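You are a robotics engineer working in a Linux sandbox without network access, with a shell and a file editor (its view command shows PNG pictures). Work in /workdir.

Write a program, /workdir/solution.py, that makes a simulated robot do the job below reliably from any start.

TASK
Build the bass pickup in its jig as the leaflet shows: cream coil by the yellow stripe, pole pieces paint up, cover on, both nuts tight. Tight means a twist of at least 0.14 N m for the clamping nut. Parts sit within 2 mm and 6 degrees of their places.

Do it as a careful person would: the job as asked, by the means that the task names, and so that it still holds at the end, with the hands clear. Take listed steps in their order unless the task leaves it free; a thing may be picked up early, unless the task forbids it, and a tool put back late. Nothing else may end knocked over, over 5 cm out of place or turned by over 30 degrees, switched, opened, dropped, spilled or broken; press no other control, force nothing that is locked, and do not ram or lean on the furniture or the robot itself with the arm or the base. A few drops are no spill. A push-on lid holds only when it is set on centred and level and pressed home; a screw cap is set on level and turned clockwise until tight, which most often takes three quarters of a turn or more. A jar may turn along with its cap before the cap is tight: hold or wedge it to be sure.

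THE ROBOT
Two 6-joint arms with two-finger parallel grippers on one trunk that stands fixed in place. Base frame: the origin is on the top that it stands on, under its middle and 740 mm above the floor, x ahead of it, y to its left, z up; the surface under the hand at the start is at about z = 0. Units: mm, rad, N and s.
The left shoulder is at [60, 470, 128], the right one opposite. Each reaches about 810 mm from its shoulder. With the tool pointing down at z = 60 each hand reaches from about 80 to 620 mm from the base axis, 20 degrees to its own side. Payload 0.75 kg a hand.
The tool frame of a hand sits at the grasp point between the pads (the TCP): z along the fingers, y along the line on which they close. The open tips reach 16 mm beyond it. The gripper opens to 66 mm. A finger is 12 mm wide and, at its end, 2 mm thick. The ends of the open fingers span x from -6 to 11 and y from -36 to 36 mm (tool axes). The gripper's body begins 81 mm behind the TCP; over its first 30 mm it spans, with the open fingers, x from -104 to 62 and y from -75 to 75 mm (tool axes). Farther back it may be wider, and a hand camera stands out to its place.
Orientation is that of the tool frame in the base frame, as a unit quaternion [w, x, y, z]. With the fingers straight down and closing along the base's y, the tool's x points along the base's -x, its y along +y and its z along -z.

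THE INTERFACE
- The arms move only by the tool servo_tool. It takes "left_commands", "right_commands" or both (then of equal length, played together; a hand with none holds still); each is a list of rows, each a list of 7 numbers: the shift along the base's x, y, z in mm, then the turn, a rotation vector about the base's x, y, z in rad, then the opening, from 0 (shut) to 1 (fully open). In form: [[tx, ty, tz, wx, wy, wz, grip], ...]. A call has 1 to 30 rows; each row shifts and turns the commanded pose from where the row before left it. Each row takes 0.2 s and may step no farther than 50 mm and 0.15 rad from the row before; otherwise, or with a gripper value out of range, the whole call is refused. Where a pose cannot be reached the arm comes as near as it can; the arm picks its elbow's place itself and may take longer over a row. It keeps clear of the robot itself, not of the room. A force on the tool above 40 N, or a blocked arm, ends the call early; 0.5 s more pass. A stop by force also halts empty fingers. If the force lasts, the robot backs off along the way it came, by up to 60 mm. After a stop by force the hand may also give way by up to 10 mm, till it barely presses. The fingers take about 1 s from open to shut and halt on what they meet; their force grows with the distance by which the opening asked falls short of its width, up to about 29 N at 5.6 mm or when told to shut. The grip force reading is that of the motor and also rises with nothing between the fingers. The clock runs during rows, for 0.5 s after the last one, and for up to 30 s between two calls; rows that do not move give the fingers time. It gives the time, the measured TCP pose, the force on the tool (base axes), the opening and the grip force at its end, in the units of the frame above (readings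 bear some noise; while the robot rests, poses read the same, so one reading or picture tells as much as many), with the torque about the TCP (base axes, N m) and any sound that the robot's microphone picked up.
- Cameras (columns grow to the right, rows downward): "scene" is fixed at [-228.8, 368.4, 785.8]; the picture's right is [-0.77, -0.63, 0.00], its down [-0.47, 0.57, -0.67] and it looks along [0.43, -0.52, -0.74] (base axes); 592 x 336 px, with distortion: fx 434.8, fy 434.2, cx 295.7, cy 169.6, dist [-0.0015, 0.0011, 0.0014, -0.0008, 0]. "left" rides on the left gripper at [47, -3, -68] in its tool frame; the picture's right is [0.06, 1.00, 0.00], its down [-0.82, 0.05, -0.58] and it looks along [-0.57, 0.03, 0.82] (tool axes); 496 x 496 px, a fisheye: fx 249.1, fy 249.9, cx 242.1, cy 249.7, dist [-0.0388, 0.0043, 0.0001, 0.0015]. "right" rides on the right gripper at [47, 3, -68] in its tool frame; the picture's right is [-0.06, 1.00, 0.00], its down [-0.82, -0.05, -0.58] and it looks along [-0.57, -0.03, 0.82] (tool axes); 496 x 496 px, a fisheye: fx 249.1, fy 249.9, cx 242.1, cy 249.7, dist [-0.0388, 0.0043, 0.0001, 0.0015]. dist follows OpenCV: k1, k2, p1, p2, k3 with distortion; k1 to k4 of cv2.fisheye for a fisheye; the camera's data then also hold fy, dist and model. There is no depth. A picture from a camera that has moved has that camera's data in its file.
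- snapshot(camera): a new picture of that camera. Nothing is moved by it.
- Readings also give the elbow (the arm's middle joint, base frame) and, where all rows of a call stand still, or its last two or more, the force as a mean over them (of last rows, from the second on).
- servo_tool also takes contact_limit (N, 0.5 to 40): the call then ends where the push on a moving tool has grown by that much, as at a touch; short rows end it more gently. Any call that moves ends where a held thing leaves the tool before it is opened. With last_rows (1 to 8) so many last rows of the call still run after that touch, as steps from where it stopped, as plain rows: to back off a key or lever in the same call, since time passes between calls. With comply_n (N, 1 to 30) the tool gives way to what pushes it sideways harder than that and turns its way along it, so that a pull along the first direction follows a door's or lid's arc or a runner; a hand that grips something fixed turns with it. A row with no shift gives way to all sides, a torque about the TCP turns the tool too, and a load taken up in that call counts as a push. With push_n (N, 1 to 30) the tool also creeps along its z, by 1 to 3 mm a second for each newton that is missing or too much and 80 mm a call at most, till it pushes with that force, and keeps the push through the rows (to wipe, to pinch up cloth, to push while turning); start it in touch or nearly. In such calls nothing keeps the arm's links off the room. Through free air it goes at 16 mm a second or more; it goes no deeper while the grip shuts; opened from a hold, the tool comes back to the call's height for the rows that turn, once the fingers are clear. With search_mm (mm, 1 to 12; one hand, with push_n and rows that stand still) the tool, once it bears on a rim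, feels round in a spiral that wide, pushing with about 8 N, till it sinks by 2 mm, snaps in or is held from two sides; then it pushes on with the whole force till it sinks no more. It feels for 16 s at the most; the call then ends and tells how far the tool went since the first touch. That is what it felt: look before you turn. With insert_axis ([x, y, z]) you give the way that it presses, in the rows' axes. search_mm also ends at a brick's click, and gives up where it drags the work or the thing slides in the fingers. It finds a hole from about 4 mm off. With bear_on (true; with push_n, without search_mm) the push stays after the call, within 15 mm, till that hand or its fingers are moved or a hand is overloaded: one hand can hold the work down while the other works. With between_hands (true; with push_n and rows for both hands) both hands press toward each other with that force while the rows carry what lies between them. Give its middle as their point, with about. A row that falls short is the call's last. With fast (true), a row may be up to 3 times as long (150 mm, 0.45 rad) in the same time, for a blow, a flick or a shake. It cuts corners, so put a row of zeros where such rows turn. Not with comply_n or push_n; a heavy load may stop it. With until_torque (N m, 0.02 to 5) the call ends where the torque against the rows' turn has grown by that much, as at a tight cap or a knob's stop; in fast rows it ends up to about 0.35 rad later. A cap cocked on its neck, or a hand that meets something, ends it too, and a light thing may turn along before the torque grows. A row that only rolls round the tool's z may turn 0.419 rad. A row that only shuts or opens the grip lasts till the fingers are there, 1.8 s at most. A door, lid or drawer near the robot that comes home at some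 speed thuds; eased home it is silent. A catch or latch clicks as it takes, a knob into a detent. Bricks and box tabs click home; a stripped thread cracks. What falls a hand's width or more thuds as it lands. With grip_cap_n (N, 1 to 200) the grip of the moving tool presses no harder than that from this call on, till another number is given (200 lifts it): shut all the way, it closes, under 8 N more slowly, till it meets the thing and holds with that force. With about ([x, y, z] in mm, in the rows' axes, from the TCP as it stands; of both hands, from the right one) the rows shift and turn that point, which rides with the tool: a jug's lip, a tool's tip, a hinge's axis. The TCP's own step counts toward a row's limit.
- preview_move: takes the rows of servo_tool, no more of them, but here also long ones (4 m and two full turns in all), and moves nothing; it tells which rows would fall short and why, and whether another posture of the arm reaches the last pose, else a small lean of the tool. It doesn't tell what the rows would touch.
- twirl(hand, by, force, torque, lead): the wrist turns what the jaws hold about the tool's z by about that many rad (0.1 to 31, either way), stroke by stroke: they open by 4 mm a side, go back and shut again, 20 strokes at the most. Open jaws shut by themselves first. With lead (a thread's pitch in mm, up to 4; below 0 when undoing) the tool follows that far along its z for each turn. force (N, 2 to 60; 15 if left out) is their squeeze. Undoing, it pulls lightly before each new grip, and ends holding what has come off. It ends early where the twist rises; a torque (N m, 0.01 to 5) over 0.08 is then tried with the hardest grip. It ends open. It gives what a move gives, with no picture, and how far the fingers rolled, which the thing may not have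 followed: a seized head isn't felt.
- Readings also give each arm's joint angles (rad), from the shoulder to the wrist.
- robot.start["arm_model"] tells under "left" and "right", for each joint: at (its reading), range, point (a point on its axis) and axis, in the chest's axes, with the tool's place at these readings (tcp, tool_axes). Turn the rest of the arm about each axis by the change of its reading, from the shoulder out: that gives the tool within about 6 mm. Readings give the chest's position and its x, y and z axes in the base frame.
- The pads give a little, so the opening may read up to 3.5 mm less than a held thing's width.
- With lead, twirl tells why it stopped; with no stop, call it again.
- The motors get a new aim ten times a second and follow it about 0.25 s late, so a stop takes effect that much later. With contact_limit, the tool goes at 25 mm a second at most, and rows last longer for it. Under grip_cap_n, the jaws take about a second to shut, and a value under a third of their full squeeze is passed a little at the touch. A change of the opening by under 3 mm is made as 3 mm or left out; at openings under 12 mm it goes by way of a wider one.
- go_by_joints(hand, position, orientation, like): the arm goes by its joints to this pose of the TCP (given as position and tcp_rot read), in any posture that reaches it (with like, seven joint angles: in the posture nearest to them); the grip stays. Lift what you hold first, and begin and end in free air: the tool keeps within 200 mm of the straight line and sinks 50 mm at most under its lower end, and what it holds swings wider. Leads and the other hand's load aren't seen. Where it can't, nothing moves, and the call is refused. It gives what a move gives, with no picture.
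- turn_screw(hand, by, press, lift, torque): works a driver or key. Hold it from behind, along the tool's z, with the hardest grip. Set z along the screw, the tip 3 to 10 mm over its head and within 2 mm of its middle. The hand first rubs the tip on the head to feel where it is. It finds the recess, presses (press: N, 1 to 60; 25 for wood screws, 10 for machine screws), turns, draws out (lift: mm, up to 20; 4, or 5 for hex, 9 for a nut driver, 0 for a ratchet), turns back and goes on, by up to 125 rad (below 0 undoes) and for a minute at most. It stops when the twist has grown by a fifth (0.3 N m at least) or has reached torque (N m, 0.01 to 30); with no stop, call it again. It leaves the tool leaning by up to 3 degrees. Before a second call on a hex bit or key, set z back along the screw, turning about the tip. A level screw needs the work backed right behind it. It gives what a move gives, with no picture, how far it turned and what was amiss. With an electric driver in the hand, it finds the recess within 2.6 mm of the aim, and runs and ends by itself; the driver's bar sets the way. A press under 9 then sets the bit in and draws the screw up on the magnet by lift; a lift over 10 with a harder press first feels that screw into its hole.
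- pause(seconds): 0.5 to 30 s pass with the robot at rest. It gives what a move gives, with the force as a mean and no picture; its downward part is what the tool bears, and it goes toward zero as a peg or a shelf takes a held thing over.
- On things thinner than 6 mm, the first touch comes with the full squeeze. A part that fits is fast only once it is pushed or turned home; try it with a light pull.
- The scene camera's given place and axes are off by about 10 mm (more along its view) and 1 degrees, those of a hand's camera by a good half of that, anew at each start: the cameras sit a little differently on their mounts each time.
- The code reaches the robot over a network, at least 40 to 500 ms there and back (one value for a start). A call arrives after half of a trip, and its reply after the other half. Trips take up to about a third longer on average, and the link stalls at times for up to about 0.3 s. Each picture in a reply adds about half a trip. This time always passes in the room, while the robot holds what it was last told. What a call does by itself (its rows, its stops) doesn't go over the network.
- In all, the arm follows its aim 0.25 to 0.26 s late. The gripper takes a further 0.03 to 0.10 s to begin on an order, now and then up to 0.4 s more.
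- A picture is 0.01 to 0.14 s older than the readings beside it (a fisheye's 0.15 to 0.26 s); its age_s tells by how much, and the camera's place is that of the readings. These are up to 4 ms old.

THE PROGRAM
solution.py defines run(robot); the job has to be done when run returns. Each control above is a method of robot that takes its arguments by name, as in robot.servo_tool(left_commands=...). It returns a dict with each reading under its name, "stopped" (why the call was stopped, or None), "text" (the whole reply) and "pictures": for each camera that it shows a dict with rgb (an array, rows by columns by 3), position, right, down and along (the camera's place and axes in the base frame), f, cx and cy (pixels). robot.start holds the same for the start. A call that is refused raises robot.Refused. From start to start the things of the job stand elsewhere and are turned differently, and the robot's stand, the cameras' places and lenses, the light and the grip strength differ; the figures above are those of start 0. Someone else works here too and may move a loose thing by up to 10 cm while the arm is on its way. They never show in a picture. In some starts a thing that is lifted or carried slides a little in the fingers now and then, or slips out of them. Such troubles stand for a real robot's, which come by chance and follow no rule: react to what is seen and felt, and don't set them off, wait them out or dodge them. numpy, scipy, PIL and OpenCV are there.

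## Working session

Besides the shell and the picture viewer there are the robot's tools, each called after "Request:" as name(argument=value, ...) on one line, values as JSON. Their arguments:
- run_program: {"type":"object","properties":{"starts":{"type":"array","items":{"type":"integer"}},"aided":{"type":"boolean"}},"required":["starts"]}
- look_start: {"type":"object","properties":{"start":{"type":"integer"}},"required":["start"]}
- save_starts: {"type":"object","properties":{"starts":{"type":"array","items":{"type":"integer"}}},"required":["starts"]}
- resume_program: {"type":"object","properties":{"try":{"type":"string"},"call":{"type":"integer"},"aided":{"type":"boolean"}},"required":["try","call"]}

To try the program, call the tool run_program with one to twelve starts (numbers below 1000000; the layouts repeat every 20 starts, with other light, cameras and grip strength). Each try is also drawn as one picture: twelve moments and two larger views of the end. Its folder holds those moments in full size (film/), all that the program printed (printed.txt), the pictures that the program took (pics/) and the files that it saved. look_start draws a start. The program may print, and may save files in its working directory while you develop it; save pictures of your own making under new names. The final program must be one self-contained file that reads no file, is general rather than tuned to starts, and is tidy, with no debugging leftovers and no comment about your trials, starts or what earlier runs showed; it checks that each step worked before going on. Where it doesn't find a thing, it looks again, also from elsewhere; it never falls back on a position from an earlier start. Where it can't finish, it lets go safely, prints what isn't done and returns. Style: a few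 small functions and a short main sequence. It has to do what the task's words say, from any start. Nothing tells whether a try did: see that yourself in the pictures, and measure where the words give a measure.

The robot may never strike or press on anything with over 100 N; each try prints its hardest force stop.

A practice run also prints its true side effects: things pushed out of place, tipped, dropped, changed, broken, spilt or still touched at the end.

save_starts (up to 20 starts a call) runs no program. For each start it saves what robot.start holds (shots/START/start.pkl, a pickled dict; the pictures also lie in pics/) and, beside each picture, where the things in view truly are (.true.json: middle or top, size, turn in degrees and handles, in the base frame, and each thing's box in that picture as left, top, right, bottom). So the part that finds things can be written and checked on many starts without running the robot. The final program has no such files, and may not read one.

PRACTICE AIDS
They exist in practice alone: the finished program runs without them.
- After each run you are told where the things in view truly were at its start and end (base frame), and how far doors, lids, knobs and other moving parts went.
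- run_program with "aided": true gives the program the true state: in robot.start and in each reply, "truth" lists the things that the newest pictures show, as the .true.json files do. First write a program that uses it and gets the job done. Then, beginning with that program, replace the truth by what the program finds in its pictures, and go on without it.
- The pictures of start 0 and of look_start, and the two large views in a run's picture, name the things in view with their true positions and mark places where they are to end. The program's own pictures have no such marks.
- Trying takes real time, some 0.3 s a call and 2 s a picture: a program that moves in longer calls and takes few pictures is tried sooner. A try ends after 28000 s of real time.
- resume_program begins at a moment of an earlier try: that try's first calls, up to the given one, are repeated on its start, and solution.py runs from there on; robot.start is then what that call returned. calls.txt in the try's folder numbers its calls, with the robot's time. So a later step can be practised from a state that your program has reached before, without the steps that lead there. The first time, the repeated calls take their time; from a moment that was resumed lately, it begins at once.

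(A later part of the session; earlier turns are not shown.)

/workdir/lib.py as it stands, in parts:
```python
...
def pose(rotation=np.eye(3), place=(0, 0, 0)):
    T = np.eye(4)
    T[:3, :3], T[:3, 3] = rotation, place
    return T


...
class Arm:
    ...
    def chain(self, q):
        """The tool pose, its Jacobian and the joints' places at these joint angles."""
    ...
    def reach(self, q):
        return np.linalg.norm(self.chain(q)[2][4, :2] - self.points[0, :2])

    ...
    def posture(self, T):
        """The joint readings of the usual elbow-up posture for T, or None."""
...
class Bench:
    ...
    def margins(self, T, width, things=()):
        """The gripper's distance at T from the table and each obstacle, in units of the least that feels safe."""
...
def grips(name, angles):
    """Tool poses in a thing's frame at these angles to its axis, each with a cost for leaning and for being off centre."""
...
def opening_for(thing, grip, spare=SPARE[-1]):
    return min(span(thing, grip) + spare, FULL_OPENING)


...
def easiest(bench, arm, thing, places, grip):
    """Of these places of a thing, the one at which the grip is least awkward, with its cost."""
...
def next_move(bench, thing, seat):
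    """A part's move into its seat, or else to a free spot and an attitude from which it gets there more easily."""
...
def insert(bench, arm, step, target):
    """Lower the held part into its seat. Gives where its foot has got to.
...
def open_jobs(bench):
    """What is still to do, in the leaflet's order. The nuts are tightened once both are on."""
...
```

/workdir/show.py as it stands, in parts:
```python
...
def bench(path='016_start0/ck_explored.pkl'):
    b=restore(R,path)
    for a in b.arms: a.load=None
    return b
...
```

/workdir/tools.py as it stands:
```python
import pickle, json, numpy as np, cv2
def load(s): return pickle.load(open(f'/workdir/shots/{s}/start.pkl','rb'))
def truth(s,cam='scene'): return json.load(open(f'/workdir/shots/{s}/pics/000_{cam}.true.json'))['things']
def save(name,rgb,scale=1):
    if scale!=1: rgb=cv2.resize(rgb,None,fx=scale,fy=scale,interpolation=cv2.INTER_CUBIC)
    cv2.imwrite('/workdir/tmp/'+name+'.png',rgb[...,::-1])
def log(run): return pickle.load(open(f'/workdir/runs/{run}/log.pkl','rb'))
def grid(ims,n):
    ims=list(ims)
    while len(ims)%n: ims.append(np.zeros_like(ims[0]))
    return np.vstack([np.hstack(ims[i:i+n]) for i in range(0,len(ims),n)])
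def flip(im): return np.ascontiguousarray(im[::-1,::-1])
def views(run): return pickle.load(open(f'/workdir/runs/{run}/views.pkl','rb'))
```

View /workdir/tmp/s13.png

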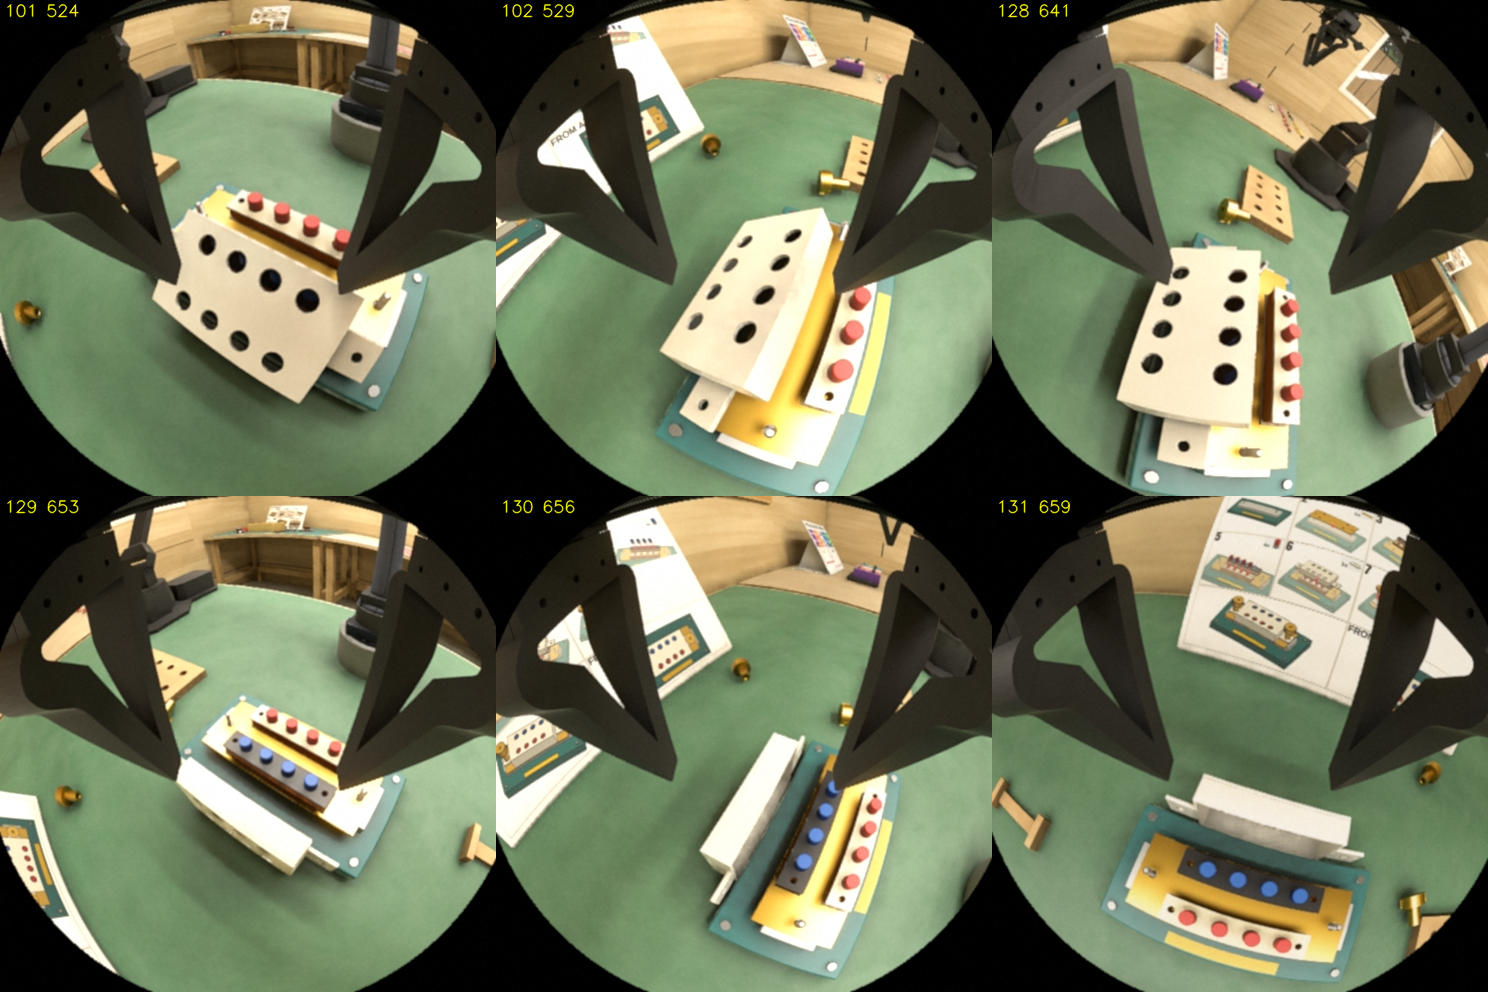

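View /workdir/tmp/s.png

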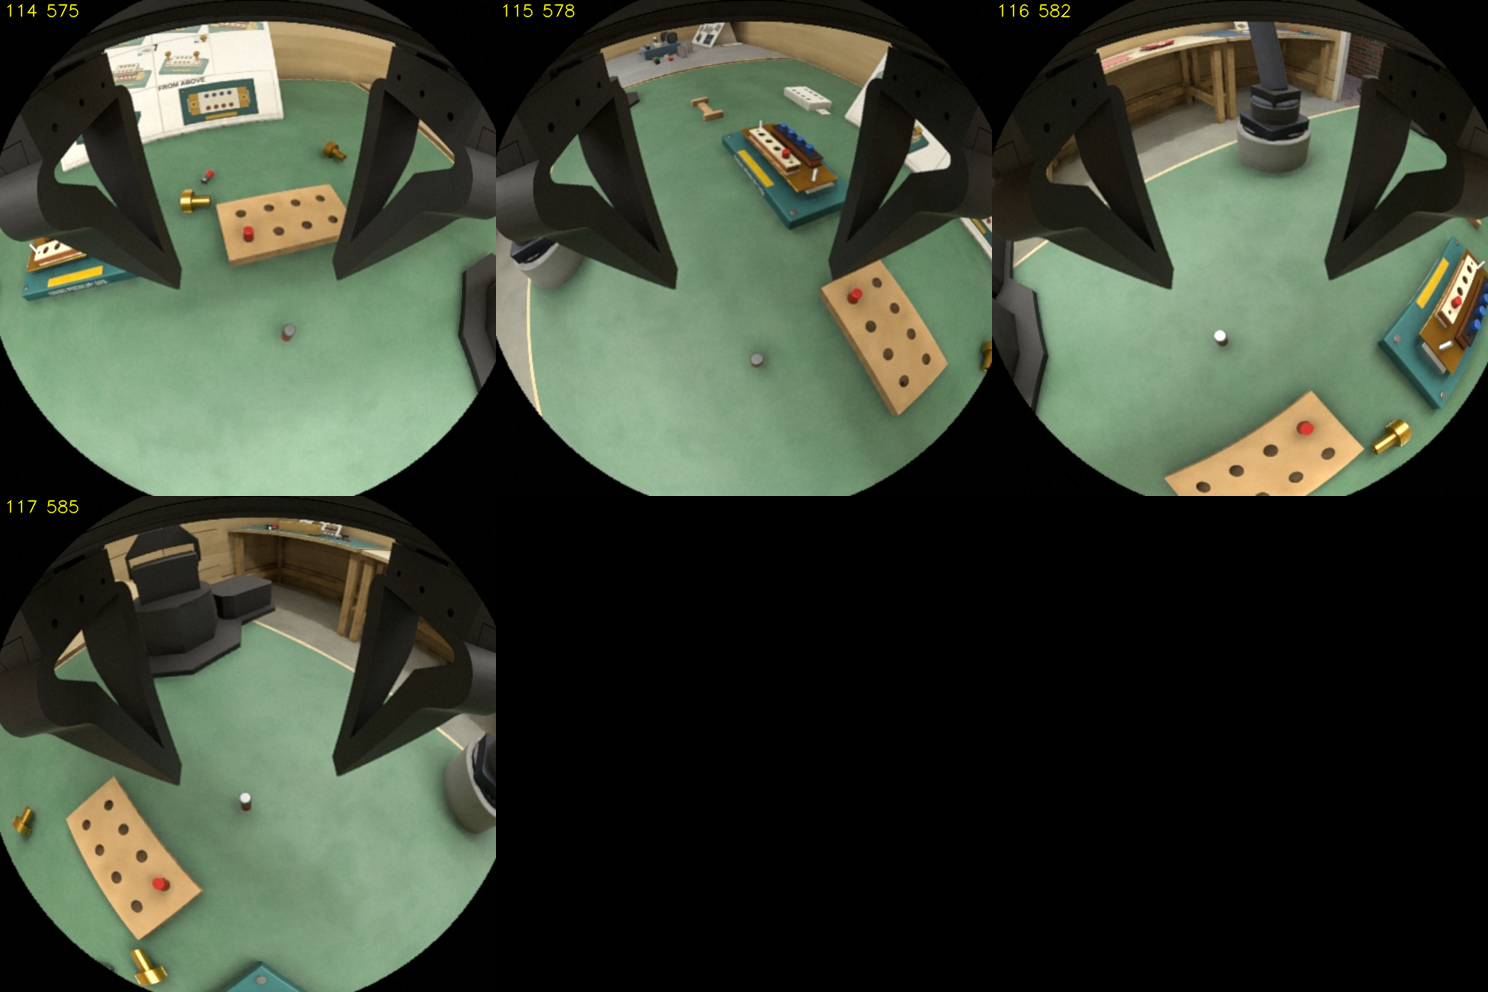

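```bash
cd /workdir && cat > tmp/t18.py <<'E'
import sys; sys.path.insert(0,'/workdir')
from show import *
b=bench('073_start18/ck_t773.pkl'); b.mishaps=[]
a=b.working; print(a.q,a.tool,b.margins(a.tool,20), a.chain(a.q)[2]); print(a.reply['text'][:600])
t=[t for t in b.things if t.kind=='blue' and not t.upright][0]
step=open_jobs(b)[0][1]
m=next_move(b,t,b.jig.pose@step.seat); T=m.source@m.grip; print(m.cost,T,a.posture(T),b.margins(T,16),a.reach(a.posture(T)))
for c,g in grips('pole',(35,135)):
    T=t.pose@g; q=a.posture(T)
    print(round(c,1),T[:3,2],q,b.margins(T,opening_for(t,g)),None if q is None else round(a.reach(q)), round(easiest(b,a,t,[t.pose],g)[0],1))
E
python tmp/t18.py;  grep -h "^STOP" runs/0[4567]*/log.txt | grep -v "left the tool" | cut -c1-220 | sed 's/approached as far as the arm can//' | sort | uniq | head -40
```

```text
[ 1.6  -0.2   2.39  0.13  1.5  -2.46] [[   0.57    0.81   -0.13   28.02]
 [   0.65   -0.54   -0.53 -332.77]
 [  -0.5     0.21   -0.84   91.57]
 [   0.      0.      0.      1.  ]] [ 9.39 13.44  8.38  6.79 22.38  2.71] [[  59.8  -470.     79.9 ]
 [  59.8  -470.    127.9 ]
 [  59.86 -471.47  433.77]
 [  54.84 -308.87  317.41]
 [  52.33 -227.62  259.27]
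 [  40.22 -282.24  170.64]]
time: 1799.3
left_position: [222.2, 398.4, 223.2]
left_tcp_rot: [-0.005, -0.025, 0.999, -0.023]
left_ft_force: [1.7, -0.9, -0.1]
left_ft_torque: [0.01, 0.0, 0.04]
left_gripper_width: 16.1
left_finger_force: 0.0
left_joint angles: [0.363, -0.614, 0.0, 2.135, 0.045, 1.613, 0.414]
left_elbow: [-56.2, 514.0, 407.8]
right_position: [29.3, -331.7, 90.4]
right_tcp_rot: [0.22, 0.869, 0.408, -0.17]
right_ft_force: [1.4, 0.3, -0.9]
right_ft_torque: [-0.08, 0.01, 0.01]
right_gripper_width: 23.7
right_finger_force: 0.1
right_joint angles: [1.602, -0.201, 0.0, 2.393, 0.133, 1.499, -2.464]
right_elbow: [60.
55.074482974696785 [[  -0.1    -0.99   -0.04   -9.99]
 [  -0.93    0.11   -0.34 -350.69]
 [   0.34   -0.     -0.94   16.68]
 [   0.      0.      0.      1.  ]] [ 1.9  -0.18  2.62  0.15  1.02  0.38] [ 0.57 15.09  8.67  8.07 24.    0.94] 197.7033012189347
0 [ 0.08  0.76 -0.64] [-2.59 -0.09  2.99 -0.8   1.02 -0.16] [-1.3  12.65 18.69 18.78 34.61 -4.13] 103 inf
0 [ 0.08  0.76 -0.64] [-2.62 -0.14  3.   -0.81  1.05  2.94] [ 0.07 12.81 18.58 18.63 34.48 -4.03] 101 inf
2 [ 0.04  0.34 -0.94] [ 2.71 -0.68  2.95 -0.48  0.79 -1.53] [ 0.57 17.18 15.   14.39 30.53 -5.18] 87 inf
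2 [ 0.04  0.34 -0.94] [ 2.65 -0.67  2.94 -0.47  0.78  1.55] [ 0.39 17.34 14.83 14.17 30.33 -4.26] 89 inf
0 [ 0.  0. -1.] [ 2.16 -0.5   2.81 -0.01  0.82 -2.4 ] [ 0.78 16.59 12.07 11.26 27.4  -5.15] 130 inf
0 [ 0.  0. -1.] [ 2.13 -0.48  2.8  -0.01  0.81  0.72] [ 0.78 16.55 11.87 11.03 27.17 -1.95] 135 inf
2 [-0.04 -0.34 -0.94] [ 1.92 -0.21  2.64  0.16  1.03 -2.75] [ 0.39 15.19  8.9   8.29 24.23 -2.71] 192 inf
2 [-0.04 -0.34 -0.94] [ 1.9  -0.18  2.62  0.15  1.02  0.38] [ 0.57 15.09  8.67  8.07 24.    0.94] 198 7.0
0 [-0.07 -0.7  -0.71] [ 1.79  0.17  2.42  0.21  1.31 -2.91] [ 0.22 13.78  5.04  5.31 20.88  2.45] 267 9.7
0 [-0.07 -0.7  -0.71] [1.78 0.19 2.41 0.21 1.31 0.22] [-0.23 13.81  4.83  5.15 20.7   3.34] 271 inf
8.0 [ 0.  0. -1.] [ 2.12 -0.5   2.81 -0.01  0.82  2.28] [ 1.27 16.43 11.97 11.13 27.27 -3.52] 131 inf
12.0 [ 0.34 -0.04 -0.94] [ 2.44 -0.23  2.66 -0.24  1.01  2.75] [ 0.39 19.43 11.82 10.76 26.94 -3.01] 185 inf
12.0 [-0.34  0.04 -0.94] [ 1.53 -0.57  2.91  0.46  0.83  1.36] [ 0.57 13.05 12.31 12.15 27.46 -3.95] 105 inf
8.0 [ 0.  0. -1.] [ 2.16 -0.48  2.8  -0.01  0.82 -0.83] [ 1.27 16.71 11.95 11.08 27.25 -3.21] 135 inf
12.0 [ 0.34 -0.04 -0.94] [ 2.46 -0.21  2.65 -0.24  1.   -0.37] [ 0.57 19.74 11.81 10.77 26.92 -2.36] 190 inf
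12.0 [-0.34  0.04 -0.94] [ 1.59 -0.57  2.9   0.46  0.83 -1.72] [ 0.39 13.18 12.28 12.06 27.46 -3.79] 105 inf
STOP left [112.26  61.27  69.38] stopped in row 3 (left hand): the torque grew by the amount asked; the commanded pose is now the measured one
STOP left [114.44  62.38  69.71] stopped in row 6 (left hand): the torque grew by the amount asked; the commanded pose is now the measured one
STOP left [156.3   61.09  70.71] stopped in row 3 (left hand): the torque grew by the amount asked; the commanded pose is now the measured one
STOP left [156.4   62.4   69.14] stopped in row 4 (left hand): the torque grew by the amount asked; the commanded pose is now the measured one
STOP left [156.49  61.64  70.09] stopped in row 3 (left hand): the torque grew by the amount asked; the commanded pose is now the measured one
STOP left [156.49  61.82  68.55] stopped in row 4 (left hand): the torque grew by the amount asked; the commanded pose is now the measured one
STOP left [156.54  61.93  70.47] stopped in row 3 (left hand): the torque grew by the amount asked; the commanded pose is now the measured one
STOP left [156.59  61.76  70.8 ] stopped in row 3 (left hand): the torque grew by the amount asked; the commanded pose is now the measured one
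STOP left [156.6   62.16  69.85] stopped in row 3 (left hand): the torque grew by the amount asked; the commanded pose is now the measured one
STOP left [156.61  62.14  68.7 ] stopped in row 3 (left hand): the torque grew by the amount asked; the commanded pose is now the measured one
STOP left [156.65  62.95  70.63] stopped in row 2 (left hand): the torque grew by the amount asked; the commanded pose is now the measured one
STOP left [156.83  62.63  70.27] stopped in row 2 (left hand): the torque grew by the amount asked; the commanded pose is now the measured one
STOP left [156.96  62.36  70.04] stopped in row 4 (left hand): the torque grew by the amount asked; the commanded pose is now the measured one
STOP left [158.26  60.35  70.25] stopped in row 3 (left hand): the torque grew by the amount asked; the commanded pose is now the measured one
STOP left [158.32  61.7   68.88] stopped in row 3 (left hand): the torque grew by the amount asked; the commanded pose is now the measured one
STOP left [158.58  61.47  68.48] stopped in row 6 (left hand): the torque grew by the amount asked; the commanded pose is now the measured one
STOP left [159.2   62.12  69.81] stopped in row 4 (left hand): the torque grew by the amount asked; the commanded pose is now the measured one
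STOP left [160.34  62.31  68.88] stopped in row 3 (left hand): the torque grew by the amount asked; the commanded pose is now the measured one
STOP left [160.86  61.76  68.45] stopped in row 6 (left hand): the torque grew by the amount asked; the commanded pose is now the measured one
STOP left [161.22  62.59  69.25] stopped in row 5 (left hand): the torque grew by the amount asked; the commanded pose is now the measured one
STOP left [161.26  62.55  69.26] stopped in row 5 (left hand): the torque grew by the amount asked; the commanded pose is now the measured one
STOP left [206.81  64.46  69.01] stopped in row 5 (left hand): the torque grew by the amount asked; the commanded pose is now the measured one
STOP left [207.38  64.02  67.93] stopped in row 3 (left hand): the torque grew by the amount asked; the commanded pose is now the measured one
STOP left [207.87  65.58  69.18] stopped in row 3 (left hand): the torque grew by the amount asked; the commanded pose is now the measured one
STOP left [210.56 116.66  68.34] stopped in row 4 (left hand): the torque grew by the amount asked; the commanded pose is now the measured one
STOP left [212.67 116.11  69.41] stopped in row 5 (left hand): the torque grew by the amount asked; the commanded pose is now the measured one
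STOP left [213.18 114.39  69.86] stopped in row 3 (left hand): the torque grew by the amount asked; the commanded pose is now the measured one
STOP left [213.21 114.99  69.27] stopped in row 8 (left hand): the torque grew by the amount asked; the commanded pose is now the measured one
STOP left [214.6  114.32  70.06] stopped in row 3 (left hand): the torque grew by the amount asked; the commanded pose is now the measured one
STOP left [254.89  59.99  69.04] stopped in row 6 (left hand): the torque grew by the amount asked; the commanded pose is now the measured one
STOP left [254.96  59.92  68.72] stopped in row 3 (left hand): the torque grew by the amount asked; the commanded pose is now the measured one
STOP left [255.55  60.24  69.89] stopped in row 2 (left hand): the torque grew by the amount asked; the commanded pose is now the measured one
STOP left [256.19  60.3   68.79] stopped in row 5 (left hand): the torque grew by the amount asked; the commanded pose is now the measured one
STOP left [263.16  11.07  68.76] stopped in row 5 (left hand): the torque grew by the amount asked; the commanded pose is now the measured one
STOP left [265.8   16.17  68.63] stopped in row 4 (left hand): the torque grew by the amount asked; the commanded pose is now the measured one
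STOP left [266.23  18.01  69.15] stopped in row 3 (left hand): the torque grew by the amount asked; the commanded pose is now the measured one
STOP left [266.54  15.91  69.02] stopped in row 3 (left hand): the torque grew by the amount asked; the commanded pose is now the measured one
STOP left [266.88  18.18  69.14] stopped in row 3 (left hand): the torque grew by the amount asked; the commanded pose is now the measured one
STOP left [271.95   9.62  69.93] stopped in row 6 (left hand): the torque grew by the amount asked; the commanded pose is now the measured one
STOP left [311.5   63.45  67.93] stopped in row 7 (left hand): the torque grew by the amount asked; the commanded pose is now the measured one
```

```bash
cd /workdir; wc -l src/*.py; cat src/a_geometry.py src/b_arm.py
```

```text
   71 src/a_geometry.py
   11 src/a_log.py
  210 src/b_arm.py
  177 src/c_shapes.py
  114 src/d_vision.py
  375 src/e_finding.py
  193 src/f_bench.py
  129 src/g_plans.py
  477 src/h_handling.py
   69 src/i_main.py
 1826 total
import collections
import contextlib
import functools
import itertools

import cv2
import numpy as np
from scipy.optimize import least_squares
from scipy.spatial.transform import Rotation

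# ------------------------------------------------------------------ geometry

X, Y, Z = np.eye(3)


def unit(v):
    v = np.asarray(v, float)
    return v / (np.linalg.norm(v, axis=-1, keepdims=True) + 1e-12)


def pose(rotation=np.eye(3), place=(0, 0, 0)):
    T = np.eye(4)
    T[:3, :3], T[:3, 3] = rotation, place
    return T


def shift(x=0.0, y=0.0, z=0.0):
    return pose(place=(x, y, z))


def turn(axis, degrees):
    return pose(cv2.Rodrigues(axis * np.radians(degrees))[0])


def inv(T):
    return pose(T[:3, :3].T, -T[:3, :3].T @ T[:3, 3])


def apply(T, points):
    return np.asarray(points, float) @ T[:3, :3].T + T[:3, 3]


def motion(step):
    """The pose for a shift (mm) and a rotation vector (rad)."""
    return pose(cv2.Rodrigues(np.array(step[3:], float))[0], step[:3])


def between(A, B):
    """The shift and rotation vector, in the outer frame, that take pose A to pose B."""
    return np.r_[B[:3, 3] - A[:3, 3], Rotation.from_matrix(B[:3, :3] @ A[:3, :3].T).as_rotvec()]


def displaced(T, step):
    """T after a shift and a turn, both in the outer frame."""
    return pose(motion(step)[:3, :3] @ T[:3, :3], T[:3, 3] + step[:3])


def axes_pose(axes, place):
    return pose(Rotation.from_matrix(np.transpose(axes)).as_matrix(), place)


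def heading(v):
    return np.degrees(np.arctan2(v[1], v[0]))


DOWN = pose(np.diag([-1.0, 1.0, -1.0]))


def levelled(T, z):
    """T laid flat at the height z."""
    return shift(*T[:2, 3], z) @ turn(Z, heading(T[:3, 0]))


# ---------------------------------------------------------------------- arms


JOINTS = [0, 1, 3, 4, 5, 6]
SHOULDER, WRIST = np.eye(6)[1], np.array([0, 0, 0, 1, 1, 0])
FULL_OPENING = 66.0
ROW_GRID = np.repeat([0.1, np.radians(0.01)], 3)  # the robot rounds a row's numbers to these
# How far (degrees) a joint's command has to lead it to move it backward or forward.
SLACK = np.radians([[-0.12, -0.17, -0.70, -0.10, -0.25, -0.10], [0.12, 0.60, -0.10, 0.10, 0.20, 0.10]])
SHOULDER_SLACK_PER_MM, SLACK_RANGE = np.radians([-0.005, -0.0015]), np.radians([0.3, 0.5, 0.5, 0.3, 0.3, 0.3])


class Trouble(Exception):
    """A step did not work out."""


class Arm:
    """One arm: its kinematics, their calibration, and moves that allow for the joints' friction."""

    def __init__(self, robot, hand):
        self.robot, self.hand = robot, hand
        model, chest = robot.start["arm_model"][hand], np.array(robot.start["chest position"])
        self.axes = unit(np.array(model["axis"])[JOINTS])
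        self.points = np.array(model["point"])[JOINTS] + chest
        self.zero, self.range = np.array(model["at"])[JOINTS], np.array(model["range"])[JOINTS]
        self.flange = axes_pose(model["tool_axes"], model["tcp"] + chest)
        self.side = np.sign(self.points[0, 1])
        self.clockwise = np.eye(6)[5] * np.sign(self.axes[5] @ self.flange[:3, 2])
        self.errors = np.zeros(13)  # six joint offsets, the shoulder's sag, the camera's mount
        self.slack = SLACK.copy()
        self.opening, self.held = FULL_OPENING, None
        self.load = self.taken = self.source = None  # the held thing's pose: in the fingers now, when taken, and on the table
        self.read(robot.start)
        self.command = self.chain(self.q)[0]
        self.nominal_mount = inv(self.command) @ camera_pose(robot.start["pictures"][hand])

    def chain(self, q):
        """The tool pose, its Jacobian and the joints' places at these joint angles."""
        T, axes, points = np.eye(4), [], []
        for axis, point, angle in zip(self.axes, self.points, q - self.zero):
            axes.append(T[:3, :3] @ axis)
            points.append(apply(T, point))
            rotation = cv2.Rodrigues(axis * angle)[0]
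            T = T @ pose(rotation, point - rotation @ point)
        T = T @ self.flange
        return T, np.vstack([np.cross(axes, T[:3, 3] - points).T, np.transpose(axes)]), np.array(points)

    def reach(self, q):
        return np.linalg.norm(self.chain(q)[2][4, :2] - self.points[0, :2])

    def true_pose(self, q, errors=None):
        errors = self.errors if errors is None else errors
        sag = SHOULDER * errors[6] * (self.reach(q) - 450) / 200
        return self.chain(q + errors[:6] + sag)[0]

    def mount(self, errors=None):
        return motion((self.errors if errors is None else errors)[7:]) @ self.nominal_mount

    @property
    def tool(self):
        return self.true_pose(self.q)

    @property
    def roll(self):
        return self.q @ self.clockwise

    def solve(self, T, q):
        """The joint readings, near q, that truly put the tool at T; None if there are none."""
        for _ in range(25):
            miss = between(self.true_pose(q), T)
            if np.abs(miss * [1, 1, 1, 200, 200, 200]).max() < 0.02:
                inside = (q > self.range[:, 0] + 0.08) & (q < self.range[:, 1] - 0.08)
                return q if inside.all() and q[2] > 0.3 and q[4] > 0.25 else None
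            step = np.linalg.lstsq(self.chain(q + self.errors[:6])[1], miss, rcond=None)[0]
            q = q + step * min(1, 0.5 / np.abs(step).max())
        return None

    def nearby(self, T):
        """The joint readings for a pose close by."""
        q = self.solve(T, self.q)
        if q is None:
            raise Trouble("a pose is out of reach")
        return q

    def swung(self, q, z):
        """The posture q with the shoulder alone turned to put the tool at the height z."""
        return q + SHOULDER * (z - self.true_pose(q)[2, 3]) / self.chain(q)[1][2, 1]

    def posture(self, T):
        """The joint readings of the usual elbow-up posture for T, or None."""
        wrist = apply(T, [0, 0, -200]) - self.points[0]
        bearing = np.arctan2(wrist[1], wrist[0])
        now = self.chain(self.zero)[2][4] - self.points[0]
        q = np.array([self.zero[0] + self.axes[0, 2] * (bearing - np.arctan2(now[1], now[0])), 0.4, 1.3, 0, 1.4, 0])
        roll = between(self.chain(q)[0], T)[3:] @ self.chain(q)[1][3:, 5]
        for q[5] in (roll, roll - np.sign(roll) * 2 * np.pi):
            found = self.solve(T, q.copy())
            if found is not None:
                return found
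        return None

    def read(self, reply):
        """Take the joint angles that agree best with a reply's joint and pose readings."""
        hand = self.hand
        seen = pose(Rotation.from_quat(np.roll(reply[hand + "_tcp_rot"], -1)).as_matrix(), reply[hand + "_position"])
        q = np.array(reply[hand + "_joint angles"])[JOINTS]
        T, J, _ = self.chain(q)
        weight = 1 / np.array([0.1] * 3 + [0.001] * 3)
        self.q = q + np.linalg.lstsq(np.vstack([J * weight[:, None], np.eye(6) / 0.0007]),
                                     np.r_[between(T, seen) * weight, np.zeros(6)], rcond=None)[0]
        self.width, self.reply = reply[hand + "_gripper_width"], reply

    def gap(self):
        """How far each joint's command leads it."""
        T, J, _ = self.chain(self.q)
        gap = np.linalg.solve(J, between(T, self.command))
        return gap + np.linalg.solve(J, between(self.chain(self.q + gap)[0], self.command))

    def leads(self, q):
        leads = self.slack.copy()
        leads[:, 1] += SHOULDER_SLACK_PER_MM * self.reach(q)
        return leads

    def anchor(self):
        """Set the robot's commanded pose to a known one that holds the arm where it is, if the robot agrees."""
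        T = self.chain(self.q + self.leads(self.q).mean(0))[0]
        place, quaternion = T[:3, 3].round(1), np.roll(Rotation.from_matrix(T[:3, :3]).as_quat(), 1)
        with contextlib.suppress(self.robot.Refused):
            self.read(self.robot.go_by_joints(hand=self.hand, position=place.tolist(), orientation=quaternion.tolist(),
                                              like=list(self.reply[self.hand + "_joint angles"])))
            self.command = pose(T[:3, :3], place)

    def send(self, commands, rest=2, **options):
        """Play commanded joint angles as rows. Gives why the robot stopped early, or None."""
        rows, grip = [], self.opening / FULL_OPENING
        for q in commands:
            T = self.chain(q)[0]
            step = between(self.command, T)
            count = int(np.ceil(max(np.linalg.norm(step[:3]) / 45, np.linalg.norm(step[3:]) / 0.14, 1e-6)))
            for left in range(count, 0, -1):
                step = np.round(between(self.command, T) / left / ROW_GRID) * ROW_GRID
                rows.append([*step.tolist(), grip])
                self.command = displaced(self.command, step)
        rows += [[0.0] * 6 + [grip]] * rest
        for first in range(0, len(rows), 30):
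            self.read(self.robot.servo_tool(**{self.hand + "_commands": rows[first:first + 30]}, **options))
            short = [key for key in self.reply if "out of reach" in key]
            if self.reply["stopped"] or short:
                why = self.reply["stopped"] or short[0]
                log("STOP", self.hand, self.tool[:3, 3], self.reply["stopped"] or [line for line in self.reply["text"].split("\n") if "reach" in line])
                self.command = self.chain(self.q)[0]
                self.anchor()
                return why
        return None

    def follow(self, path, rest=2, **options):
        """Move through joint angles, each joint led by as much as its friction takes."""
        q, gap, commands = self.q, self.gap(), []
        for goal in path:
            back, forward = self.leads(goal)
            lead = back + (forward - back) * np.clip(0.5 + (goal - q) / np.radians(0.3), 0, 1)
            if np.abs(lead - gap).max() > np.radians(0.3):
                commands.append(q + 0.85 * lead + 0.15 * gap)
            commands.append(goal + lead)
            q, gap = goal, lead
        return self.send(commands, rest, **options)

    def settle(self, T, within=0.3, tries=6):
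        """Bring the tool to T through free air, learning the leads as it goes. Gives the miss (mm)."""
        for _ in range(tries):
            goal, miss = self.nearby(T), between(self.tool, T)
            if np.linalg.norm(miss[:3]) < within and np.linalg.norm(miss[3:]) < within * 0.02:
                break
            share = np.clip(0.5 + (goal - self.q) / np.radians(0.3), 0, 1)
            why = self.follow([goal], rest=3)
            if why is None:
                learned = self.slack + 0.3 * np.array([1 - share, share]) * np.clip(goal - self.q, -0.01, 0.01)
                self.slack = np.clip(learned, SLACK - SLACK_RANGE, SLACK + SLACK_RANGE)
            elif "out of reach" not in why:
                raise Trouble(why)
        return np.linalg.norm(between(self.tool, T)[:3])

    def go(self, path, rest):
        """Follow a path to its end."""
        why = "a pose is out of reach" if path is None else self.follow(path, rest)
        if why:
            raise Trouble(why)

    def move(self, T, rest=2):
        """Go straight to a pose close by."""
        self.go(self.line(self.q, self.nearby(T)), rest)

    def set_jaws(self, opening):
        self.opening = opening
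        self.send([], rest=1)
        self.send([], rest=2)

    def line(self, start, end):
        """Joint angles along the tool's straight line from one posture to another, or None."""
        a, b = self.true_pose(start)[:3, 3], self.true_pose(end)[:3, 3]
        count = int(max(np.linalg.norm(b - a) / 30, np.abs(end - start).max() / 0.13)) + 1
        path = []
        for share in np.linspace(0, 1, count + 1)[1:]:
            q = start + share * (end - start)
            path.append(self.solve(pose(self.true_pose(q)[:3, :3], a + share * (b - a)), q))
            if path[-1] is None:
                return None
        return path
```

```bash
cd /workdir; cat src/c_shapes.py src/d_vision.py
```

```text
# -------------------------------------------------------------------- shapes

BOTH, ON_EDGE = (-1, 1), "coil on edge"
BLOCK_TOP, STUD_TOP, STUD_Y = 28.0, 45.0, 63.0
PLATE_TOP, COIL_X, COIL_TOP, HOLE_YS = 2.0, 16.5, 12.0, (-28.5, -9.5, 9.5, 28.5)
PIN_Y, PIN_RADIUS = 40.0, 1.4
POLE_LENGTH, NUT_LENGTH, RACK_FLOOR = 20.0, 30.0, 4.0


class Shape:
    """A thing's edges, for fitting it to pictures, and the boxes and drums that it fills."""

    def __init__(self):
        self.points, self.tangents = np.zeros((0, 3)), np.zeros((0, 3))
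        self.boxes, self.drums, self.outlined = [], [], []

    def add(self, points, tangents):
        self.points, self.tangents = np.vstack([self.points, points]), np.vstack([self.tangents, tangents])

    def line(self, a, b, count):
        self.add(np.linspace(a, b, count + 2)[1:-1], np.tile(unit(np.subtract(b, a)), (count, 1)))

    def ring(self, x, y, z, radius, count=14):
        way = circle(count)
        self.add([x, y, z] + radius * way, np.cross(Z, way))

    def outline(self, x0, x1, y0, y1, z):
        for y in (y0, y1):
            self.line((x0, y, z), (x1, y, z), int((x1 - x0) / 4) + 2)
        for x in (x0, x1):
            self.line((x, y0, z), (x, y1, z), int((y1 - y0) / 4) + 2)

    def block(self, half_x, half_y, top):
        self.outline(-half_x, half_x, -half_y, half_y, top)
        self.boxes.append(np.array([[-half_x, -half_y, 0], [half_x, half_y, top]]))

    def drum(self, radius, bottom, top, count=20):
        self.ring(0, 0, top, radius, count)
        self.ring(0, 0, bottom, radius, count)
        self.drums.append((radius, bottom, top))
        self.outlined.append((radius, bottom, top))

    def edges(self, eye):
        """Edge points and their directions, with the drums' outlines as seen from the eye."""
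        points, tangents = [self.points], [self.tangents]
        for radius, bottom, top in self.outlined:
            spread = np.arccos(min(radius / (np.hypot(*eye[:2]) + 1e-9), 1))
            for angle in np.arctan2(eye[1], eye[0]) + spread * np.array(BOTH):
                side = radius * np.cos(angle), radius * np.sin(angle)
                points.append(np.linspace([*side, bottom], [*side, top], 9)[1:-1])
                tangents.append(np.tile(Z, (7, 1)))
        return np.vstack(points), np.vstack(tangents)

    def hides(self, eye, points, margin=-0.15):
        """Which points the thing hides from the eye."""
        ray = points - eye + 1e-9
        hidden = np.zeros(len(points), bool)
        for low, high in self.boxes:
            a, b = (low - margin - eye) / ray, (high + margin - eye) / ray
            enter, leave = np.minimum(a, b).max(1), np.maximum(a, b).min(1)
            hidden |= (enter < leave) & (enter < 1) & (leave > 0)
        for radius, bottom, top in self.drums:
            square, half = (ray[:, :2] ** 2).sum(1), ray[:, :2] @ eye[:2]
            root = np.sqrt(np.maximum(half ** 2 - square * (eye[:2] @ eye[:2] - (radius + margin) ** 2), 0))
            a, b = (bottom - margin - eye[2]) / ray[:, 2], (top + margin - eye[2]) / ray[:, 2]
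            enter = np.maximum((-half - root) / square, np.minimum(a, b))
            leave = np.minimum((-half + root) / square, np.maximum(a, b))
            hidden |= (enter < leave) & (enter < 1) & (leave > 0)
        return hidden

    def distance(self, points):
        """How far points lie outside the thing."""
        gaps = [np.abs(points - (low + high) / 2) - (high - low) / 2 for low, high in self.boxes]
        gaps += [np.c_[np.hypot(points[:, 0], points[:, 1]) - radius, np.abs(points[:, 2] - (low + top) / 2) - (top - low) / 2]
                 for radius, low, top in self.drums]
        return np.min([np.linalg.norm(np.maximum(gap, 0), axis=1) + np.minimum(gap.max(1), 0) for gap in gaps], 0)

    def solids(self):
        """The corner points of each convex piece."""
        return [np.array(list(itertools.product(*box.T))) for box in self.boxes] + [
            np.vstack([radius * circle(16) + z * Z for z in ends]) for radius, *ends in self.drums]

    def corners(self):
        return np.vstack(self.solids())

    def size(self):
        return np.ptp(self.corners, axis=0)


def circle(count):
    angles = np.arange(count) * 2 * np.pi / count
    return np.c_[np.cos(angles), np.sin(angles), np.zeros(count)]


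def make_shapes():
    """All shapes stand on z = 0 with their length along y; poles and nuts have their axis along z."""
    shapes = {name: Shape() for name in ("jig", "rack", "stand", "plate", "coil", ON_EDGE, "cover", "pole", "nut")}
    jig, rack, stand, plate, coil, on_edge, cover, pole, nut = shapes.values()
    jig.block(48.8, 93.6, 15.5)
    jig.block(18.8, 77.5, BLOCK_TOP)
    jig.outline(-47.0, -36.7, -40, 40, 17.4)
    rack.block(35.9, 67.4, 12.2)
    stand.block(8, 40, 4)
    stand.boxes += [np.array([[-18, y, 0], [18, y + 10, 14]]) for y in (-50, 40)]
    plate.block(28.4, 73, PLATE_TOP)
    coil.block(9.1, 46, COIL_TOP)
    cover.block(28.6, 50.1, 19.1)
    cover.boxes.append(np.array([[-11.1, -73.2, 0], [11.1, 73.2, 2]]))
    for y in HOLE_YS:
        coil.ring(0, y, COIL_TOP, 4.65)
    for end in BOTH:
        plate.ring(0, end * STUD_Y, PLATE_TOP, 2.8)
        coil.ring(0, end * PIN_Y, COIL_TOP, 1.95, 8)
        cover.ring(0, end * STUD_Y, 2, 2.76)
        cover.line((-11.1, end * 73.2, 2), (11.1, end * 73.2, 2), 8)
        for side in BOTH:
            jig.ring(side * 39.9, end * 84.7, 17.8, 3.35, 10)
            plate.ring(side * COIL_X, end * PIN_Y, 8.6, PIN_RADIUS, 6)
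            cover.line((side * 11.1, end * 50.1, 2), (side * 11.1, end * 73.2, 2), 8)
            for y in (9.5, 28.5):
                cover.ring(side * COIL_X, end * y, 19.1, 5.1)
            for y in (15, 45):
                rack.ring(side * 16, end * y, 12.2, 5.34, 10)
    on_edge.boxes.append(np.array([[-6, -46, 0], [6, 46, 18]]))
    on_edge.outline(-4, 4, -45, 45, 18)
    pole.drum(4.5, 0, 9.6, 12)
    pole.drum(4.55, 9.6, POLE_LENGTH, 28)
    nut.drum(5.5, 0, 20, 12)
    nut.drum(11.8, 20, NUT_LENGTH, 28)
    for z in (0, NUT_LENGTH):
        nut.ring(0, 0, z, 2.65, 12)
    return shapes


SHAPES = make_shapes()


def finger_edges(width):
    """The sharp edges of both fingers, in the tool frame."""
    fingers = Shape()
    for side in BOTH:
        near, far, far_root, outer, outer_root = (np.array([[7.76, 0, 16], [-1.43, -0.1, 15.9], [-23.5, 6.1, -45.2], [
            8.49, 1.4, 16], [17.9, 22.5, -31.4]]) + width / 2 * Y) * [1, side, 1]
        fingers.line(near, far, 8)
        fingers.line(far, far_root, 24)
        fingers.line(outer, outer_root, 24)
    return fingers


def finger_slices(width, side, count):
    """The corners of one finger's cross-sections from its tip to its root, in the tool frame."""
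    depths, far, near, inner, outer = np.array([[-72, -30, 26, 9, 45], [-44, -23.5, 26, 6.1, 31], [
        -36.7, -20.5, 19, 5.3, 25], [16, -1.5, 8.5, 0, 1.8]]).T
    return np.array([[(np.interp(z, depths, x), side * (width / 2 + np.interp(z, depths, y)), z)
                      for x in (far, near) for y in (inner, outer)] for z in np.linspace(16, -72, count)])


@functools.cache
def gripper_points(width):
    """Points that outline the gripper and the wrist, in the tool frame."""
    fingers = [finger_slices(width, side, 19).reshape(-1, 3) for side in BOTH]
    body = [(x, y, z) for x in np.linspace(-104, 62, 7) for y in np.linspace(-75, 75, 5) for z in (-81, -111)]
    camera = [(x, y, -62) for x in (40, 62) for y in (-18, 18)]
    return np.vstack(fingers + [body, camera] + [50 * circle(8) - depth * Z for depth in (160, 220)])


def robot_bodies(arms):
    """The camera mast and the arms' feet, as (shape, pose)."""
    foot, tube, base = Shape(), Shape(), Shape()
    foot.drums, tube.drums = [(50, 0, 44), (40, 44, 90)], [(26, 0, 600)]
    base.drums = [(104, 0, 22), (68, 0, 190)]
    base.boxes = [np.array([[-190, -50, 0], [0, 50, 60]]), np.array([[-80, -98, 0], [80, 98, 80]])]
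    return [(foot, np.eye(4)), (tube, shift(z=70) @ turn(Y, -16))] + [(base, shift(*arm.points[0, :2])) for arm in arms]


# -------------------------------------------------------------------- vision


def camera_pose(picture):
    return axes_pose([picture["right"], picture["down"], picture["along"]], picture["position"])


class View:
    """A hand camera's picture, with the posture in which it was taken."""

    def __init__(self, arm, picture):
        self.arm, self.q, self.width = arm, arm.q, arm.width
        self.focal, self.centre = np.array([picture["f"], picture["fy"]]), np.array([picture["cx"], picture["cy"]])
        self.lens = np.r_[picture["dist"][::-1], 1]
        self.image = cv2.GaussianBlur(picture["rgb"].astype(np.float32), (0, 0), 0.7)
        self.rim = cv2.circle(np.zeros(self.image.shape[:2], np.uint8), self.centre.astype(int).tolist(), 265, 1, -1) > 0
        self.update()

    def update(self):
        """Place the camera by the arm's present calibration and mask out the fingers."""
        self.tool = self.arm.true_pose(self.q)
        self.camera = self.tool @ self.arm.mount()
        pieces = [piece for side in BOTH for slices in [finger_slices(self.width, side, 13)]
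                  for piece in np.concatenate([slices[1:], slices[:-1]], 1)]
        fingers = self.silhouette(pieces, inv(self.arm.mount()))
        self.usable = self.rim & (cv2.dilate(fingers.astype(np.uint8), np.ones((5, 5), np.uint8)) == 0)

    def project(self, points):
        across = np.hypot(points[..., 0], points[..., 1]) + 1e-9
        angle = np.arctan2(across, points[..., 2])
        return points[..., :2] * (angle * np.polyval(self.lens, angle ** 2) / across)[..., None] * self.focal + self.centre

    def ground(self, pixels, z):
        """Where the pixels' rays meet the level z."""
        flat = (pixels - self.centre) / self.focal
        bent = angle = np.linalg.norm(flat, axis=-1) + 1e-9
        for _ in range(6):
            angle = bent / np.polyval(self.lens, angle ** 2)
        rays = np.c_[flat * (np.sin(angle) / bent)[:, None], np.cos(angle)] @ self.camera[:3, :3].T
        return self.camera[:3, 3] + rays * ((z - self.camera[2, 3]) / np.minimum(rays[:, 2], -1e-3))[:, None]

    def sample(self, pixels, image=None):
        pixels = np.asarray(pixels, np.float32).reshape(len(pixels), -1, 2)
        image = self.image if image is None else image.astype(np.float32)
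        return cv2.remap(image, pixels[..., 0], pixels[..., 1], cv2.INTER_LINEAR)

    def silhouette(self, solids, T):
        mask = np.zeros(self.rim.shape, np.uint8)
        for corners in solids:
            cv2.fillConvexPoly(mask, cv2.convexHull(np.int32(self.project(apply(T, corners)) * 8)), 1, shift=3)
        return mask > 0

    def tints(self):
        """Log red and blue over green, and log brightness, each against the mat's."""
        light = np.log(self.image + 8)
        tints = np.dstack([light[..., 0] - light[..., 1], light[..., 2] - light[..., 1], light.mean(2)])
        green = self.usable & (tints[..., 0] < -0.08) & (tints[..., 1] < -0.1)
        return np.moveaxis(tints - np.median(tints[green if green.any() else self.rim], 0), 2, 0)

    def match(self, shape, T, reach, others):
        """For each visible edge point, the nearest strong edge across it within reach (pixels)."""
        eye = inv(T)[:3, 3]
        points, tangents = shape.edges(eye)
        pixels = self.project(apply(T, points))
        shown = ~shape.hides(eye, points) & (self.sample(pixels, self.usable)[:, 0] > 0.99)
        for other, place in others:
            shown &= ~other.hides(inv(place)[:3, 3], apply(inv(place) @ T, points), 0.7)
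        if shown.sum() < 10:
            return None
        points, pixels = points[shown], pixels[shown]
        along = unit(self.project(apply(T, points + 0.1 * tangents[shown])) - pixels)
        across, steps = along[:, ::-1] * [-1, 1], np.arange(-reach - 1, reach + 1.1, 0.5)
        line = pixels[:, None] + steps[:, None] * across[:, None]
        profile = sum(self.sample(line + offset * along[:, None]) for offset in (-0.8, 0, 0.8)) / 3
        slope = np.linalg.norm(profile[:, 2:] - profile[:, :-2], axis=-1)
        before, middle, after, steps = slope[:, :-2], slope[:, 1:-1], slope[:, 2:], steps[2:-2]
        merit = ((middle >= after) & (middle > before)) * np.minimum(middle, 25) * np.exp(-(steps / reach) ** 2)
        best = np.arange(len(points)), merit.argmax(1)
        bend = np.minimum(before[best] - 2 * middle[best] + after[best], -1e-6)
        offset = steps[best[1]] + 0.5 * np.clip(0.5 * (before[best] - after[best]) / bend, -1, 1)
        return points, pixels + offset[:, None] * across, across, np.clip((middle[best] - 2) / 8, 0, 1) * (merit[best] > 0)

    def misses(self, T, points, pixels, across, strength):
        """How far matched edge points miss their edges, how that changes with the pose, and how sure each match is."""
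        seen = apply(T, points)
        error = ((self.project(seen) - pixels) * across).sum(1)
        slope = ((self.project(seen[:, None] + 1e-3 * T[:3, :3].T) - pixels[:, None]) * across[:, None]).sum(2)
        slope = (slope - error[:, None]) / 1e-3
        return error, np.c_[slope, np.cross(points, slope)], strength

    def fit(self, shape, start, play, reaches=(8, 5, 3, 2, 2), others=(), partners=()):
        """Fit a shape's pose in the camera frame to the edges in this picture and in those of the partner views.

        play is how far (mm, rad; in the shape's frame) it may be from start. others hide it."""
        T, prior = start, np.diag(1 / np.square(play))
        frames = {view: inv(view.camera) @ self.camera for view in (self, *partners)}
        for reach in reaches:
            matches = {view: view.match(shape, frame @ T, reach, [(other, frame @ place) for other, place in others])
                       for view, frame in frames.items()}
            if matches[self] is None:
                return Fit(start, np.float64(0), 0, np.diag(np.square(play)))
            for power in (1, 1, 2):
                error, J, strength = map(np.concatenate, zip(*(view.misses(frames[view] @ T, *found)
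                                                               for view, found in matches.items() if found)))
                weight = strength / (1 + (4 * error / reach) ** 2) ** power
                H = J.T @ (J * weight[:, None]) + prior
                T = T @ motion(-np.linalg.solve(H, J.T @ (weight * error) + prior @ between(np.eye(4), inv(start) @ T)))
        good = (strength > 0.2) & (np.abs(error) < 0.8)
        return Fit(T, good.mean(), good.sum(), np.linalg.inv(H))


Fit = collections.namedtuple("Fit", "pose score count spread")
```

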